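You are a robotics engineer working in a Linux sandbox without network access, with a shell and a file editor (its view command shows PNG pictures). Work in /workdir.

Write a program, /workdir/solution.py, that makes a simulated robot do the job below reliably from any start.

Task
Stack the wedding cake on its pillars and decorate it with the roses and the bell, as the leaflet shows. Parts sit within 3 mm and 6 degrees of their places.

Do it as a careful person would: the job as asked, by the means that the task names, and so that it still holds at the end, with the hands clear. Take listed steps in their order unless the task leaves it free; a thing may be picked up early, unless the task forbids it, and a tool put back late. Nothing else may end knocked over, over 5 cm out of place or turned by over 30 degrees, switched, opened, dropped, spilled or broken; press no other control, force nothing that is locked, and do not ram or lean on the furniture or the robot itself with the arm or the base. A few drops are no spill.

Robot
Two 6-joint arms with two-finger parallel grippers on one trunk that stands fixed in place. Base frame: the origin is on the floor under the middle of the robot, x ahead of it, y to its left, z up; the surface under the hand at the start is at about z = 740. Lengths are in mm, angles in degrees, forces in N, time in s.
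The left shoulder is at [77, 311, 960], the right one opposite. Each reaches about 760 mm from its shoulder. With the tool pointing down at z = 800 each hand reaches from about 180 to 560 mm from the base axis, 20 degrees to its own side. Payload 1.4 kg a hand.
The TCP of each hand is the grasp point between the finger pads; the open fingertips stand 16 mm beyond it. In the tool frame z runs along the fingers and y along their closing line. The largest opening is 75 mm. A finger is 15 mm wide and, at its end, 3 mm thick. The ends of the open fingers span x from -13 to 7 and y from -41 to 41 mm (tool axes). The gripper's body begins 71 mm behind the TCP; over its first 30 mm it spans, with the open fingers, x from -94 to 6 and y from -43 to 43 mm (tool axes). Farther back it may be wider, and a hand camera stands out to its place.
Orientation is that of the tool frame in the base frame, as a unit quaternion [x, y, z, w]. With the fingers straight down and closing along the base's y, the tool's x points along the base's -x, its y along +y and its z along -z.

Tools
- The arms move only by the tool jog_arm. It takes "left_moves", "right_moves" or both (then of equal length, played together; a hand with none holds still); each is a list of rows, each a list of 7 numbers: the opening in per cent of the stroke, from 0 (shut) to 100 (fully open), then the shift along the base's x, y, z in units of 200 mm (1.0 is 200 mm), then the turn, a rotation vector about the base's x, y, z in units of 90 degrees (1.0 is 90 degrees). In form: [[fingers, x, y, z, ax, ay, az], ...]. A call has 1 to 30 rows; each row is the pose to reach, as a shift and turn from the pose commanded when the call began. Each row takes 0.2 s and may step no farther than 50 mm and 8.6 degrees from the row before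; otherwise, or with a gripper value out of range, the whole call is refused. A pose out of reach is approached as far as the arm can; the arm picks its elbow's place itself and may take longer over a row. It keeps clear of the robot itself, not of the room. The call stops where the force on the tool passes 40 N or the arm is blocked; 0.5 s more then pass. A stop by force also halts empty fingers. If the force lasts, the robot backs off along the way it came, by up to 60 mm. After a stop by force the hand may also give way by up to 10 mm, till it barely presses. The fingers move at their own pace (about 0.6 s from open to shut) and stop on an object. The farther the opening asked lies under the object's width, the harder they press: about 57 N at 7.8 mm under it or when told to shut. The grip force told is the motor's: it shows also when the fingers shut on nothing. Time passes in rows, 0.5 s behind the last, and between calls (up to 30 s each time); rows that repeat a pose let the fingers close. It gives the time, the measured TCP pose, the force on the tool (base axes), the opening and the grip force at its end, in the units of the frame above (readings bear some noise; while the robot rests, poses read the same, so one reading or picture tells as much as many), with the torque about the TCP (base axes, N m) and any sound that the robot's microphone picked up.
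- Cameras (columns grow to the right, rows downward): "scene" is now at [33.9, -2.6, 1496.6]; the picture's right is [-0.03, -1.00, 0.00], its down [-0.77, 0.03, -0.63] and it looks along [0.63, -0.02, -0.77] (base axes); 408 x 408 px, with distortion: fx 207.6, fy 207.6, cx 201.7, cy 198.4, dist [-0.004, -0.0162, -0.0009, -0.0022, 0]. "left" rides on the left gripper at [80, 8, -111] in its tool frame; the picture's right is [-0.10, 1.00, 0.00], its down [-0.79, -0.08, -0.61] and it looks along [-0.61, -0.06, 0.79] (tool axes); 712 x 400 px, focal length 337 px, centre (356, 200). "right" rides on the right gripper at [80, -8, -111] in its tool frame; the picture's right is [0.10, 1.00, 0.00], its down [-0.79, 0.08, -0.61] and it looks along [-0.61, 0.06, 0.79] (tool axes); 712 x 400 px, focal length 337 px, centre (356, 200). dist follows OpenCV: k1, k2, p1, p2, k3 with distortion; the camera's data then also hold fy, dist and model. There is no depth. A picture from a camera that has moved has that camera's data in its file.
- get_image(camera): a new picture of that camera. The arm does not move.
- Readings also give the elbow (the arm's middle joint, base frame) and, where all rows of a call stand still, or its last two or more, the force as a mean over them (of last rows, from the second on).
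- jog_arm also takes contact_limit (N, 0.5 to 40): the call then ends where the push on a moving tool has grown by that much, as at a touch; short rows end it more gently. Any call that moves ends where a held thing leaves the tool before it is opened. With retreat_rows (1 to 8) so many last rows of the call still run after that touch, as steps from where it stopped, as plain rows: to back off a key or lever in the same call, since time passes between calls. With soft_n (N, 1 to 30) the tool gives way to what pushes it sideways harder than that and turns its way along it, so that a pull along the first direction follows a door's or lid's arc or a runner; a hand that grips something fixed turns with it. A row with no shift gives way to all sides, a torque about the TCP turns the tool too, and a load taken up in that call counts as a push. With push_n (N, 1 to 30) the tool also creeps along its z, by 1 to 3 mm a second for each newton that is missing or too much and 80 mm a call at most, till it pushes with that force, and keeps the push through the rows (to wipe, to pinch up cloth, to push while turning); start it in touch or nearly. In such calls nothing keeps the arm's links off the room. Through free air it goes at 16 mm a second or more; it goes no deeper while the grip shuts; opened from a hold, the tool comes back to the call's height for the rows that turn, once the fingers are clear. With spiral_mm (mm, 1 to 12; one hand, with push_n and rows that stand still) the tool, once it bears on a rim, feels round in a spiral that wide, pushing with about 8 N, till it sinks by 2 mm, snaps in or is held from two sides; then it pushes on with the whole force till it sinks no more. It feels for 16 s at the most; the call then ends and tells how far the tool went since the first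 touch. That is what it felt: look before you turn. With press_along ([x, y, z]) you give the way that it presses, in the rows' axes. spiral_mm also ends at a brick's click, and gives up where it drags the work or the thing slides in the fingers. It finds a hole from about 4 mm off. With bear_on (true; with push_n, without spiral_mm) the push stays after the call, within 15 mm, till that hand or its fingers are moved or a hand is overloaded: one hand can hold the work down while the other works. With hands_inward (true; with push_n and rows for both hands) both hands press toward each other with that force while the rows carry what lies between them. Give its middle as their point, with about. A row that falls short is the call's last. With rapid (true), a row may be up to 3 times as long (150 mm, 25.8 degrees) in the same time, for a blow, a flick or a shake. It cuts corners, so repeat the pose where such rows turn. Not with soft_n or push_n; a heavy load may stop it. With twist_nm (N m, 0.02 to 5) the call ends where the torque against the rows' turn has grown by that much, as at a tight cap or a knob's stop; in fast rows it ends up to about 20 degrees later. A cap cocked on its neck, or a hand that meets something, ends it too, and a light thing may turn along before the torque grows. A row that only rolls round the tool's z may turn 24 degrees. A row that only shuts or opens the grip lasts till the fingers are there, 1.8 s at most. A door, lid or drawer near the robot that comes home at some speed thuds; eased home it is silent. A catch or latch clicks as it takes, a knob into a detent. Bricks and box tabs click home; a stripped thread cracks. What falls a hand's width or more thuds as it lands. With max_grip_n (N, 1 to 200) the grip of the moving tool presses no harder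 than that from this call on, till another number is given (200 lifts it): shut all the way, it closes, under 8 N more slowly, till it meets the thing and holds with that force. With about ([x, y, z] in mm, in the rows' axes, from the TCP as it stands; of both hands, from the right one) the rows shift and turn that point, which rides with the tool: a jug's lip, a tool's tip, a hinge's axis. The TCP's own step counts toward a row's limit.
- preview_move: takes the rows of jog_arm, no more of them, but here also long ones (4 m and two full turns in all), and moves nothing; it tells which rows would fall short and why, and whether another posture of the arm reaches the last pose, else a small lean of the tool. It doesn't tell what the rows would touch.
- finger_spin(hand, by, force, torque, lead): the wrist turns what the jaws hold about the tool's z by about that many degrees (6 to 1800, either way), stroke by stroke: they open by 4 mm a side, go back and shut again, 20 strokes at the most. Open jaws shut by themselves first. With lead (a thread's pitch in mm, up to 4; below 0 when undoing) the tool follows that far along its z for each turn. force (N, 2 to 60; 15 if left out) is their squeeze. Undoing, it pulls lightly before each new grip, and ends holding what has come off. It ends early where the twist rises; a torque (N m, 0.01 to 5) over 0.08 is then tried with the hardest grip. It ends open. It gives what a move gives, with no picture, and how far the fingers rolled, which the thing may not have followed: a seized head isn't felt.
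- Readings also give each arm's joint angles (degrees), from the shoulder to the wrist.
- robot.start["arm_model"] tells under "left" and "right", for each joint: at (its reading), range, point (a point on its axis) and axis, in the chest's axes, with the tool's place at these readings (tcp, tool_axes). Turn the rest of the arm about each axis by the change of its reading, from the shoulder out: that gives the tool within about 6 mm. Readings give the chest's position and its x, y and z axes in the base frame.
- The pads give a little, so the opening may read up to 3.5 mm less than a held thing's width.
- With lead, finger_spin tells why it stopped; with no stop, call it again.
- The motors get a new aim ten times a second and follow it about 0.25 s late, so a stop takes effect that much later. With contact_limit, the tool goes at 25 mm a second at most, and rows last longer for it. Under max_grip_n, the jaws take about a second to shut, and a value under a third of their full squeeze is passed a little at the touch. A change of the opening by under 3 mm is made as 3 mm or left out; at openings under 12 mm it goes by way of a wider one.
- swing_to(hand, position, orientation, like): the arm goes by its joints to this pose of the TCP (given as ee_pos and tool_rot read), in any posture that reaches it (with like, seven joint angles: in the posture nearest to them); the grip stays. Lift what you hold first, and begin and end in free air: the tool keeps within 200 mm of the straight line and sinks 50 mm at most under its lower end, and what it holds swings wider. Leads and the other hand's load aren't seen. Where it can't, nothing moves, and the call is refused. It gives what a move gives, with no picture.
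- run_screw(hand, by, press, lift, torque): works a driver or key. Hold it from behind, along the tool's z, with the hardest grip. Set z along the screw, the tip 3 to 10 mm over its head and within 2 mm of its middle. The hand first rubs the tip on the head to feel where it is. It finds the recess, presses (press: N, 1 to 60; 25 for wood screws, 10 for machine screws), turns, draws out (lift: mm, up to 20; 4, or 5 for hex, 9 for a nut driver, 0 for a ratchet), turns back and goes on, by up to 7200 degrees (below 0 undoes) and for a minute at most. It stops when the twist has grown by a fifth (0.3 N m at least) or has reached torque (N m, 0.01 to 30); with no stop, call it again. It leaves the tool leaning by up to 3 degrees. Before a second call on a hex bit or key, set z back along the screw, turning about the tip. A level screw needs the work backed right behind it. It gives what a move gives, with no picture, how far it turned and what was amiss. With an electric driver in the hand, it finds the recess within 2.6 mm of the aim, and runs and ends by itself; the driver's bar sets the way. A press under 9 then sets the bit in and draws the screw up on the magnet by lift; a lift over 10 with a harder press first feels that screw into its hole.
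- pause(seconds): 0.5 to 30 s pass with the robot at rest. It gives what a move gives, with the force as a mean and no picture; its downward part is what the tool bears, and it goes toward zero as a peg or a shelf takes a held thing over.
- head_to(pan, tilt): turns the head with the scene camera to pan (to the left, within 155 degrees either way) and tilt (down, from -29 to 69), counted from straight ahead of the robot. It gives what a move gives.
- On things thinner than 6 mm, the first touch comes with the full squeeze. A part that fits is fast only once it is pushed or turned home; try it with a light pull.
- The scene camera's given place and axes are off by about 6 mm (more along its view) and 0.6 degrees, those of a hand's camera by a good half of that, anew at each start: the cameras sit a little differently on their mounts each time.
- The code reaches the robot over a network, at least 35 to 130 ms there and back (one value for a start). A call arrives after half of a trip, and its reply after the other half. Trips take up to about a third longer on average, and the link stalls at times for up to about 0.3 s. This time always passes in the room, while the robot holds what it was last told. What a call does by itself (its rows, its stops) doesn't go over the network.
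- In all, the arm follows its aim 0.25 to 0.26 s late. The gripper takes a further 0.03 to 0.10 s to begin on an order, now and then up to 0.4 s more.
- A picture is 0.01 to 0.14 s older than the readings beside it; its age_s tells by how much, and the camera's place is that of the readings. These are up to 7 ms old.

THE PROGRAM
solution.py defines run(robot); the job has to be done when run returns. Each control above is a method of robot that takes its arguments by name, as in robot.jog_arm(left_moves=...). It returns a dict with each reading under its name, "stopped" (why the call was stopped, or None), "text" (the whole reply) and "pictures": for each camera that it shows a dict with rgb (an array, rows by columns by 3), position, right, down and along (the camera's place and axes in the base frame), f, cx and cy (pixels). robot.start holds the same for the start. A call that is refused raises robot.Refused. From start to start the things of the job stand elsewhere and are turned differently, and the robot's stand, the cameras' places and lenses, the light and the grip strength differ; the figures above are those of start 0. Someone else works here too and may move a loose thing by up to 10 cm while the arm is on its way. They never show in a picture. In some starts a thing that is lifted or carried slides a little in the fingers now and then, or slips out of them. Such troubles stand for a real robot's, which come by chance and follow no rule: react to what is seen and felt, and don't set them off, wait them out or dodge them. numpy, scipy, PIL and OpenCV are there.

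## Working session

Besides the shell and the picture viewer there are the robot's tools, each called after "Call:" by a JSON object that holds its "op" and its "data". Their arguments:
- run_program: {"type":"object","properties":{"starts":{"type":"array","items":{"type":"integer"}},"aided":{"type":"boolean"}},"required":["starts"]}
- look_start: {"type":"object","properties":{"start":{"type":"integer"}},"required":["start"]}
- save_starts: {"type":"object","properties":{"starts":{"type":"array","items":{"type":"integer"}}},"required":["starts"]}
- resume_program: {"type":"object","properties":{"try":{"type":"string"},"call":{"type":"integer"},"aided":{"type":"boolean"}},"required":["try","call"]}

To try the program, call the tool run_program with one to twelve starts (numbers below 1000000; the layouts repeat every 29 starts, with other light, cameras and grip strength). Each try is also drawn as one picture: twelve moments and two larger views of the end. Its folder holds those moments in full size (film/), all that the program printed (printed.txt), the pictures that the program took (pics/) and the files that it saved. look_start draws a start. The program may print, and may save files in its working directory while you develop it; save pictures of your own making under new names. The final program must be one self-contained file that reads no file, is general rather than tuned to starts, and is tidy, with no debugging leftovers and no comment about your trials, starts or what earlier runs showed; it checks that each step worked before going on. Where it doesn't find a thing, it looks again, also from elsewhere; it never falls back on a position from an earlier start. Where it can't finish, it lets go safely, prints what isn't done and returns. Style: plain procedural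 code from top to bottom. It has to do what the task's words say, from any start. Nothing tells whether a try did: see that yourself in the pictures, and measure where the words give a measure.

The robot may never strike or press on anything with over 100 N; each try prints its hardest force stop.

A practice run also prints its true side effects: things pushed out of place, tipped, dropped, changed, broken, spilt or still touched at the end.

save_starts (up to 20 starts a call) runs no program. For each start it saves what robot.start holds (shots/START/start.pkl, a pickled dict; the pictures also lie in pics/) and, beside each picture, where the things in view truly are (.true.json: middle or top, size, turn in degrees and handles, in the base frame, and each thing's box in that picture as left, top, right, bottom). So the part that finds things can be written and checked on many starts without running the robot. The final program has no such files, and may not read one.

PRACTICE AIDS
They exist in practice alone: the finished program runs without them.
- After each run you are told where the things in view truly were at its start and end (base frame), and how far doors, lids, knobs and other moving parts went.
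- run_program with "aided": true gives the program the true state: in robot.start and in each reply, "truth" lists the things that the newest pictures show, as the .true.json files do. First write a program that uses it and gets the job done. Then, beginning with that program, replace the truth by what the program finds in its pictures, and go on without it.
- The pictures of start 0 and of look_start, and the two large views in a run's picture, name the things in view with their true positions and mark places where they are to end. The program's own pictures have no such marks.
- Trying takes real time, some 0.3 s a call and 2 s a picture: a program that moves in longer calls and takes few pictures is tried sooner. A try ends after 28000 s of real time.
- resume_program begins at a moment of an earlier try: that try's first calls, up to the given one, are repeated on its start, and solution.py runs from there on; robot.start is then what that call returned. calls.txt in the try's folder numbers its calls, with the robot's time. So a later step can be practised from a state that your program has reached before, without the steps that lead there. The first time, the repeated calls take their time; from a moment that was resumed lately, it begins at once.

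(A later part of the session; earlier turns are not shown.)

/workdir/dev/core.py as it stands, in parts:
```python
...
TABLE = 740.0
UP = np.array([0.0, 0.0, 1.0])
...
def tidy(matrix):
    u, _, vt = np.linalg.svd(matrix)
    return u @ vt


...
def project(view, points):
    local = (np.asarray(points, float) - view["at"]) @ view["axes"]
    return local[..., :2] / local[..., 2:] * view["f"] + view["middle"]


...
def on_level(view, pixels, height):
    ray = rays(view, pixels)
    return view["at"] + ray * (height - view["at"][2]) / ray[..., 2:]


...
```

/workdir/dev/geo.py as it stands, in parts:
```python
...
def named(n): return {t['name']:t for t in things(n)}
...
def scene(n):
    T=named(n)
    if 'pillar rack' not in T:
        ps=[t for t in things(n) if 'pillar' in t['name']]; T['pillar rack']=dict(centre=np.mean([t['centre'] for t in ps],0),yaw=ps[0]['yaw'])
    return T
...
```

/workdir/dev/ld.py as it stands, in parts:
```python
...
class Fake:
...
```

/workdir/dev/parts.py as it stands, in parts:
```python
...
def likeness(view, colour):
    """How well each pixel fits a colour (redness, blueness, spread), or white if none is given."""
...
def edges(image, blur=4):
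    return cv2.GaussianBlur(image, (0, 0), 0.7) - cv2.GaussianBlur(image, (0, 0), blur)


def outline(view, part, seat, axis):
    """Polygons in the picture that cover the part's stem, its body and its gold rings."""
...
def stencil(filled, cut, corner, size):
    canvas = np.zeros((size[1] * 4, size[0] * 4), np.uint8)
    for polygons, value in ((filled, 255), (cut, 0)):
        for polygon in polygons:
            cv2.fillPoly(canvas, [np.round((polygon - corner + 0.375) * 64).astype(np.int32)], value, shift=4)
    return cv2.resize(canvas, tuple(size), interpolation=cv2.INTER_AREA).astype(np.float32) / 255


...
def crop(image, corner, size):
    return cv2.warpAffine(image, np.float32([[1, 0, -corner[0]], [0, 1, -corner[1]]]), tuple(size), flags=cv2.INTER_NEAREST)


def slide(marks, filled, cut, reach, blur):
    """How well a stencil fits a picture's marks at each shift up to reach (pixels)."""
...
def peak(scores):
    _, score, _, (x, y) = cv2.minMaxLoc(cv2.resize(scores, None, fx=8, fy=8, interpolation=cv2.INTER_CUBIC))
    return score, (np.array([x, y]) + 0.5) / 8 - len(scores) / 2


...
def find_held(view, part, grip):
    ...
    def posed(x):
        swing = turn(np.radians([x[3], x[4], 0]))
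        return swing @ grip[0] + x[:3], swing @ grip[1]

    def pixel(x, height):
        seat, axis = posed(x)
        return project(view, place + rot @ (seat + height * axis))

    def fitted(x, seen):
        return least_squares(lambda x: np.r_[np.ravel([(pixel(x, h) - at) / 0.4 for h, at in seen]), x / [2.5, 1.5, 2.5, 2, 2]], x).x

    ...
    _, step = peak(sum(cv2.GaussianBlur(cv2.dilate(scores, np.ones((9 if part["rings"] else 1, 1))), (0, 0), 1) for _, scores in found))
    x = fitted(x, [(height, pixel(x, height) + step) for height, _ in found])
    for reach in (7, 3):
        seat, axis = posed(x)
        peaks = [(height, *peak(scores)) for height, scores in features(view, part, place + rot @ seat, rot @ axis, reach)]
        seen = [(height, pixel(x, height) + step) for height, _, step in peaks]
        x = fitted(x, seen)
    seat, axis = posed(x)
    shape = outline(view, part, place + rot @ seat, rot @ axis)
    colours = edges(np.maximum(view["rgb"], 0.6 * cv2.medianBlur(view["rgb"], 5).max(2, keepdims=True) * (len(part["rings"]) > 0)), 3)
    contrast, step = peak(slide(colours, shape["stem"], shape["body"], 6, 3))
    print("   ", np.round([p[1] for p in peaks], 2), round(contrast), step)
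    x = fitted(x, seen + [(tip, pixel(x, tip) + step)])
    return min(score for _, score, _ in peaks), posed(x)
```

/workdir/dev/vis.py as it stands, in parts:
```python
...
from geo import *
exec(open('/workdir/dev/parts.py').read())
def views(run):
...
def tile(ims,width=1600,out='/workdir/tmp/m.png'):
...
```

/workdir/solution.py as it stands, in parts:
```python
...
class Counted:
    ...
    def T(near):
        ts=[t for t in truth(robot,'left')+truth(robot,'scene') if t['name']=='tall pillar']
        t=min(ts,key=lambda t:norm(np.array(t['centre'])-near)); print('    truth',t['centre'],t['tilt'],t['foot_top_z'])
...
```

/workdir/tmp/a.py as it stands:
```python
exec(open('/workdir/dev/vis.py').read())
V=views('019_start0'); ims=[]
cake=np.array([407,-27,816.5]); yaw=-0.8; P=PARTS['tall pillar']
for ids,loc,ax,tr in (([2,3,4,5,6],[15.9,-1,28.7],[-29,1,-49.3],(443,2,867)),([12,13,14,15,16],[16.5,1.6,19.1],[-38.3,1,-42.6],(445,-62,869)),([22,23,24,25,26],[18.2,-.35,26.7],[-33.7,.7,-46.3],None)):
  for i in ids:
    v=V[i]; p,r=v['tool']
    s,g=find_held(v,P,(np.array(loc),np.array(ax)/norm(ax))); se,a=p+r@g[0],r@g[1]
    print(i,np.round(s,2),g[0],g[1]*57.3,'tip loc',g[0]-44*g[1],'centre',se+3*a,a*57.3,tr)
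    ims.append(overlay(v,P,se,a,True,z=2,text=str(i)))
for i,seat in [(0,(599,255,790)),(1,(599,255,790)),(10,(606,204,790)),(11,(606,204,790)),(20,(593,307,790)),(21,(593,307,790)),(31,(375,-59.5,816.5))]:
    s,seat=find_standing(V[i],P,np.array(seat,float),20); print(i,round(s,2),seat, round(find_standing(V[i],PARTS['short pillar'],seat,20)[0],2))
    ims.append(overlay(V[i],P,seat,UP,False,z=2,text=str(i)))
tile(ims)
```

View /workdir/tmp/m.png

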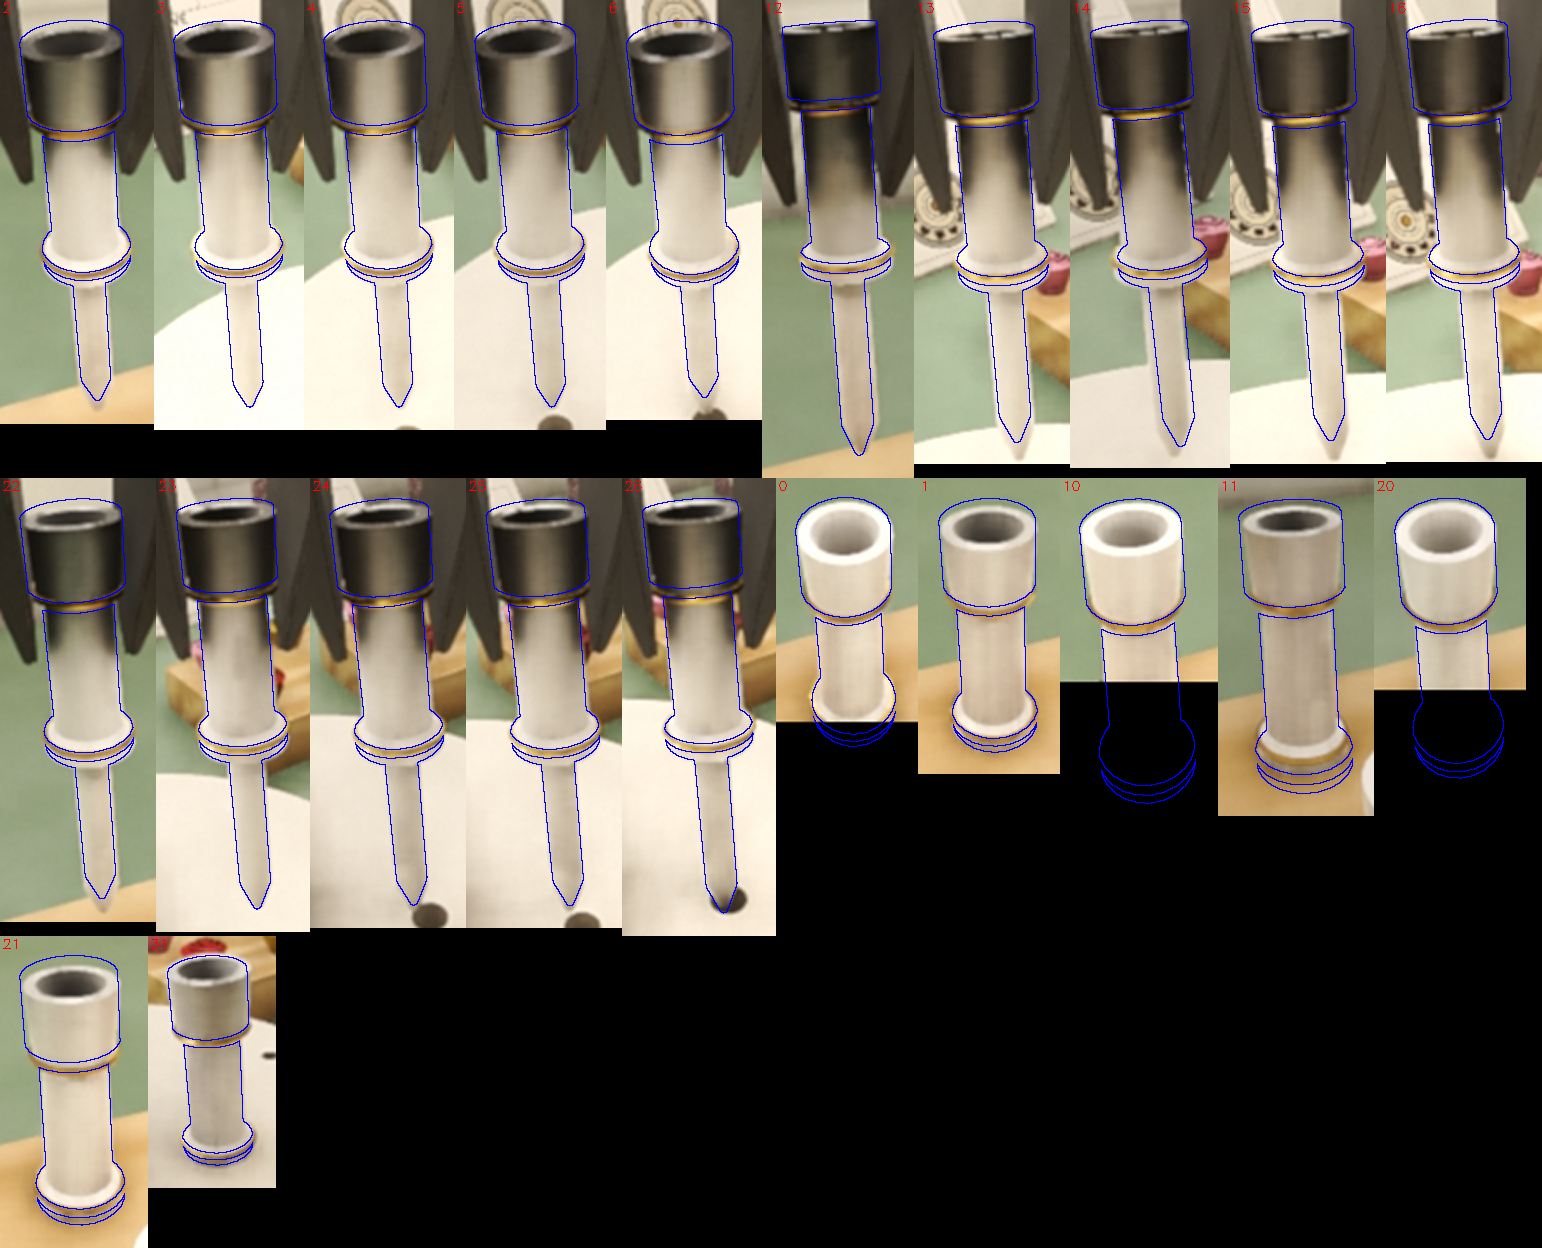

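```bash
cd /workdir; python3 - <<'E'
s=open('dev/parts.py').read()
a=s.index("    shape = outline(view, part, place + rot @ seat, rot @ axis)\n    colours")
s=s[:a]+'''    shape = outline(view, part, place + rot @ seat, rot @ axis)
    corner, size = np.round(pixel(x, tip)).astype(int) - [11, 6], np.array([23, 22 if part["rings"] else 14])
    piece = crop(view["rgb"][..., 2], corner - 5, size + 10)
    fit, step = peak(np.abs(cv2.matchTemplate(piece, cv2.GaussianBlur(stencil(shape["stem"], [], corner, size), (0, 0), 0.8), cv2.TM_CCOEFF_NORMED)))
    view["tipfit"] = (round(fit, 2), step)
    if fit > 0.8 and np.abs(step).max() < 4.8:
        x = fitted(x, seen + [(tip, pixel(x, tip) + step)])
    return min(score for _, score, _ in peaks), posed(x)
'''
open('dev/parts.py','w').write(s)
E
sed -i "s/print(i,np.round(s,2),g\[0\]/print(i,v['tipfit'],np.round(s,2),g[0]/" tmp/a.py; python3 tmp/a.py | head -15 | cut -c1-190
cat > dev/scene.py <<'E'


# ---------------------------------------------------------------- the table from the head

TIER_SHAPES = {"bottom": (118, 100, 76.5), "middle": (72, 60, 66), "top": (42, 30, 56)}


def head_view(picture):
    """The head's picture, freed of distortion and balanced on the white of the cake."""
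    lens = np.array([[picture["f"], 0, picture["cx"] - 0.5], [0, picture.get("fy", picture["f"]), picture["cy"] - 0.5], [0, 0, 1]])
    plain = np.array([[2 * picture["f"], 0, 400], [0, 2 * picture["f"], 400], [0, 0, 1]])
    rgb = cv2.remap(picture["rgb"], *cv2.initUndistortRectifyMap(lens, np.array(picture.get("dist", [0.0] * 5)), None, plain, (800, 800), cv2.CV_32FC1), cv2.INTER_CUBIC)
    view = {"rgb": rgb.astype(np.float32), "f": 2 * picture["f"], "middle": np.array([400.0, 400.0]), "at": np.array(picture["position"], float),
            "axes": tidy(np.c_[picture["right"], picture["down"], picture["along"]])}
    view["ground"] = on_level(view, np.dstack(np.meshgrid(np.arange(800), np.arange(800))), TABLE + 30)
    x, y = view["ground"][..., 0], view["ground"][..., 1]
    middle = view["rgb"][(x > 280) & (x < 560) & (np.abs(y) < 300)]
    view["white"] = np.median(middle[middle.min(1) > np.percentile(middle.min(1), 88)], axis=0) / 230
    view["table"] = (x > 230) & (x < 780) & (np.abs(y) < 560)
    return view


def find_tiers(view, names):
    """Places (x, y) of the named tiers that stand on the table, the larger first."""
    white, found = np.clip(likeness(view, None), 0.3, 0.9), {}
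    for name in names:
        plate, cake, height = TIER_SHAPES[name]
        part = {"profile": [(0, 1)] * 3 + [(8, plate), (12, plate), (12, cake), (height, cake)], "rings": ()}
        marks, best = edges(white, 8), (0, None)
        for x, y in np.mgrid[300:601:100, -400:401:100].reshape(2, -1).T:
            seat = np.array([x, y, TABLE])
            for reach in (35, 5):
                score, step = peak(slide(marks, outline(view, part, seat, UP)["body"], [], reach, 8))
                seat = on_level(view, project(view, seat + 25 * UP) + step, TABLE + 25) - 25 * UP
            if score > best[0] and 220 < seat[0] < 640:
                best = (score, seat)
        found[name] = best
        white *= 1 - cv2.dilate(stencil(outline(view, part, best[1], UP)["body"], [], np.zeros(2), (800, 800)), np.ones((5, 5)))
        white = np.maximum(white, 0.3)
    return found


def find_rack(view, sign):
    """Points (x, y) of the wooden rack on one side of the table, or None."""
    wood = ((likeness(view, WOOD) > 0.5) & view["table"] & (sign * view["ground"][..., 1] > 0)).astype(np.uint8)
    wood = cv2.morphologyEx(cv2.morphologyEx(wood, cv2.MORPH_OPEN, np.ones((3, 3))), cv2.MORPH_CLOSE, np.ones((9, 9)))
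    count, labels, boxes, _ = cv2.connectedComponentsWithStats(wood)
    if count < 2 or boxes[1:, 4].max() < 500:
        return None
    return view["ground"][labels == 1 + boxes[1:, 4].argmax()][:, :2]
E
sed -i 's/^GOLD = .*/GOLD = (0.25, -1.2, 1.1)\nWOOD = (0.3, -0.55, 0.55)/' dev/parts.py
cat > tmp/b.py <<'E'
exec(open('/workdir/dev/vis.py').read()); exec(open('/workdir/dev/scene.py').read())
ims=[]
for n in range(20):
    t=time.time(); v=head_view(Fake(n).start['pictures']['scene']); T=named(n)
    f=find_tiers(v,['bottom','middle','top']); out=''
    for k,(s,p) in f.items():
        tr=T.get(k+' tier'); out+=' %s %.2f %s'%(k[0],s,(p[:2]-tr['centre'][:2]).round() if tr else p[:2].round())
    im=(v['rgb']/v['white']).clip(0,255).astype(np.uint8)[...,::-1].copy()
    for k,(s,p) in f.items(): cv2.circle(im,tuple(project(v,p+50*UP).astype(int).tolist()),4,(0,0,255),-1)
    for sg in (1,-1):
        r=find_rack(v,sg)
        if r is None: out+=' none'; continue
        rect=cv2.minAreaRect(r.astype(np.float32)); out+=' | %s %s'%(np.round(rect[0]),np.round(sorted(rect[1])))
        cv2.polylines(im,[project(v,np.c_[cv2.boxPoints(rect),[770]*4]).astype(np.int32)],True,(255,0,0),1)
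    print(n,v['white'],out,round(time.time()-t,1))
    ims.append(cv2.resize(im[300:620,80:720],None,fx=.62,fy=.62,interpolation=cv2.INTER_AREA))
tile(ims)
E
python3 tmp/b.py
```

```text
2 (0.66, array([-4.44, -0.44])) 0.24 [15.11 -1.26 32.3 ] [-27.04   1.69 -50.49] tip loc [35.87 -2.55 71.08] centre [594.74 262.68 850.93] [-1.29  1.72 57.26] (443, 2, 867)
3 (0.96, array([-0.94, -1.44])) 0.26 [15.02 -1.35 32.79] [-27.89   1.58 -50.03] tip loc [36.44 -2.57 71.21] centre [445.05   3.26 889.47] [-0.63  1.39 57.28] (443, 2, 867)
4 (0.95, array([-1.44, -1.69])) 0.26 [14.9  -1.34 32.98] [-27.96   1.58 -49.99] tip loc [36.37 -2.55 71.37] centre [444.35   4.1  870.47] [-0.12  0.16 57.3 ] (443, 2, 867)
5 (0.85, array([-0.94, -0.69])) 0.25 [14.96 -1.31 32.65] [-27.39   1.8  -50.3 ] tip loc [35.99 -2.69 71.27] centre [443.3    3.54 868.03] [-0.71  0.69 57.29] (443, 2, 867)
6 (0.35, array([-0.56,  5.31])) 0.26 [15.04 -1.15 32.18] [-27.08   1.58 -50.47] tip loc [35.83 -2.37 70.94] centre [443.35   4.37 863.91] [-1.03  0.28 57.29] (443, 2, 867)
12 (0.63, array([1.31, 3.19])) 0.25 [13.77 -0.23 26.5 ] [-35.17  -0.18 -45.24] tip loc [40.78 -0.09 61.24] centre [604.66 210.24 848.87] [-4.12  0.32 57.15] (445, -62, 869)
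13 (0.95, array([-0.31, -4.06])) 0.31 [14.15 -0.96 26.46] [-37.91   1.44 -42.94] tip loc [43.26 -2.07 59.43] centre [443.63 -60.05 889.69] [ 0.02  0.52 57.3 ] (445, -62, 869)
14 (0.97, array([-0.94, -4.31])) 0.3 [14.03 -1.1  26.65] [-37.9    0.94 -42.96] tip loc [43.13 -1.82 59.64] centre [444.75 -59.14 869.75] [-0.73 -0.1  57.3 ] (445, -62, 869)
15 (0.96, array([-0.56, -3.94])) 0.31 [14.2  -0.98 26.35] [-37.84   1.05 -43.02] tip loc [43.25 -1.78 59.39] centre [445.32 -60.98 869.16] [-2.67  1.59 57.22] (445, -62, 869)
16 (0.82, array([-0.19, -5.31])) 0.31 [13.92 -0.96 26.35] [-35.46   1.51 -44.98] tip loc [41.15 -2.12 60.9 ] centre [445.75 -62.54 865.55] [-6.72  5.58 56.63] (445, -62, 869)
22 (0.57, array([-0.81,  0.44])) 0.27 [16.51 -0.52 31.12] [-31.48   1.33 -47.86] tip loc [40.69 -1.54 67.87] centre [587.9  314.56 852.14] [-1.96  1.7  57.24] None
23 (0.95, array([-1.69, -2.94])) 0.31 [16.5  -0.74 31.66] [-33.29   1.61 -46.61] tip loc [42.07 -1.98 67.45] centre [381.1  -56.38 890.51] [ 0.07  0.97 57.29] None
24 (0.58, array([-0.81,  5.31])) 0.3 [16.5  -0.58 31.05] [-31.55   1.86 -47.79] tip loc [40.72 -2.01 67.75] centre [377.51 -55.87 869.16] [-0.51  1.56 57.28] None
25 (0.76, array([-0.56,  0.44])) 0.3 [16.51 -0.69 31.03] [-31.56   1.95 -47.78] tip loc [40.75 -2.19 67.73] centre [377.25 -57.48 871.31] [-0.45  1.19 57.29] None
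26 (0.37, array([-5.31, -5.31])) 0.28 [16.56 -0.46 31.  ] [-31.56   1.39 -47.8 ] tip loc [40.8  -1.53 67.71] centre [378.13 -57.06 864.  ] [-0.56  0.84 57.29] None
0 [1.05 1.03 0.97]  b 0.21 [2. 1.] m 0.28 [4. 4.] t 0.27 [ 3. -0.] | [573. 231.] [136. 209.] | [ 531. -322.] [132. 229.] 0.5
1 [0.94 0.94 0.88]  b 0.48 [-8.  8.] m 0.54 [-6.  8.] t 0.54 [-8.  7.] | [571. 239.] [133. 220.] | [ 491. -303.] [123. 242.] 0.5
2 [1.06 1.   0.87]  b 0.47 [-4.  3.] m 0.53 [-5. 10.] t 0.53 [-5. -3.] | [600. 208.] [145. 218.] | [ 488. -353.] [133. 183.] 0.5
3 [0.96 0.92 0.89]  b 0.17 [78. 58.] m 0.34 [-1. 12.] t 0.30 [-0. 10.] | [518. 229.] [123. 214.] | [ 498. -349.] [132. 143.] 0.5
4 [0.86 0.86 0.8 ]  b 0.35 [-10.  -6.] m 0.47 [-8. -8.] t 0.52 [-8. -3.] | [588. 212.] [139. 209.] | [ 472. -340.] [124. 232.] 0.6
5 [0.87 0.87 0.8 ]  b 0.45 [-12.  -9.] m 0.52 [-12. -12.] t 0.49 [-10.  -7.] | [599. 152.] [136. 205.] | [ 494. -348.] [126. 238.] 0.5
6 [0.94 0.93 0.86]  b 0.27 [-4.  2.] m 0.38 [-4.  2.] t 0.37 [-4.  1.] | [622. 182.] [143. 208.] | [ 489. -382.] [131. 160.] 0.5
7 [0.99 0.99 0.91]  b 0.34 [-7.  8.] m 0.42 [-8. 14.] t 0.37 [-6.  2.] | [536. 220.] [134. 221.] | [ 488. -361.] [130. 182.] 0.5
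8 [1.07 1.06 1.  ]  b 0.19 [-2.  5.] m 0.37 [-1.  2.] t 0.28 [2. 5.] | [512. 208.] [129. 204.] | [ 479. -382.] [132. 136.] 0.5
9 [1.04 1.03 0.98]  b 0.23 [-5. 10.] m 0.39 [-4. 14.] t 0.35 [-2.  9.] | [519. 240.] [137. 207.] | [ 512. -341.] [129. 241.] 0.5
10 [0.72 0.68 0.62]  b 0.45 [-8. -1.] m 0.48 [-7. -2.] t 0.52 [-8. -2.] | [538. 223.] [139. 209.] | [ 531. -354.] [127. 249.] 0.5
11 [0.93 0.87 0.77]  b 0.49 [-2.  1.] m 0.53 [-4.  1.] t 0.55 [ 2. -3.] | [511. 214.] [140. 217.] | [ 517. -367.] [127. 260.] 0.5
12 [0.94 0.91 0.85]  b 0.45 [2. 8.] m 0.50 [ 0. 13.] t 0.51 [1. 6.] | [567. 231.] [135. 230.] | [ 498. -318.] [129. 251.] 0.5
13 [0.91 0.86 0.74]  b 0.45 [-12.   8.] m 0.54 [-9.  7.] t 0.41 [-11.   8.] | [524. 267.] [139. 214.] | [ 486. -346.] [131. 160.] 0.5
14 [0.88 0.87 0.82]  b 0.40 [ 2. -0.] m 0.48 [3. 2.] t 0.45 [1. 0.] | [519. 210.] [127. 217.] | [ 545. -386.] [128. 141.] 0.6
15 [0.91 0.89 0.8 ]  b 0.45 [-1. -1.] m 0.51 [-2. -2.] t 0.50 [ 2. -1.] | [569. 213.] [140. 207.] | [ 475. -407.] [ 78. 128.] 0.5
16 [0.85 0.81 0.72]  b 0.48 [-0. -9.] m 0.53 [-0. -9.] t 0.55 [  1. -11.] | [566. 178.] [136. 223.] | [ 510. -364.] [128. 252.] 0.5
17 [0.86 0.83 0.73]  b 0.37 [ 2. -5.] m 0.55 [ 4. -7.] t 0.54 [ 3. -4.] | [607. 216.] [135. 221.] | [ 490. -409.] [129. 161.] 0.5
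18 [1.03 0.98 0.9 ]  b 0.44 [1. 1.] m 0.46 [3. 5.] t 0.53 [ 1. -4.] | [638. 188.] [147. 214.] | [ 521. -452.] [ 73. 134.] 0.5
19 [1.   0.95 0.86]  b 0.43 [9. 0.] m 0.53 [9. 4.] t 0.51 [ 9. -5.] | [554. 229.] [140. 222.] | [ 503. -349.] [136. 249.] 0.5
```

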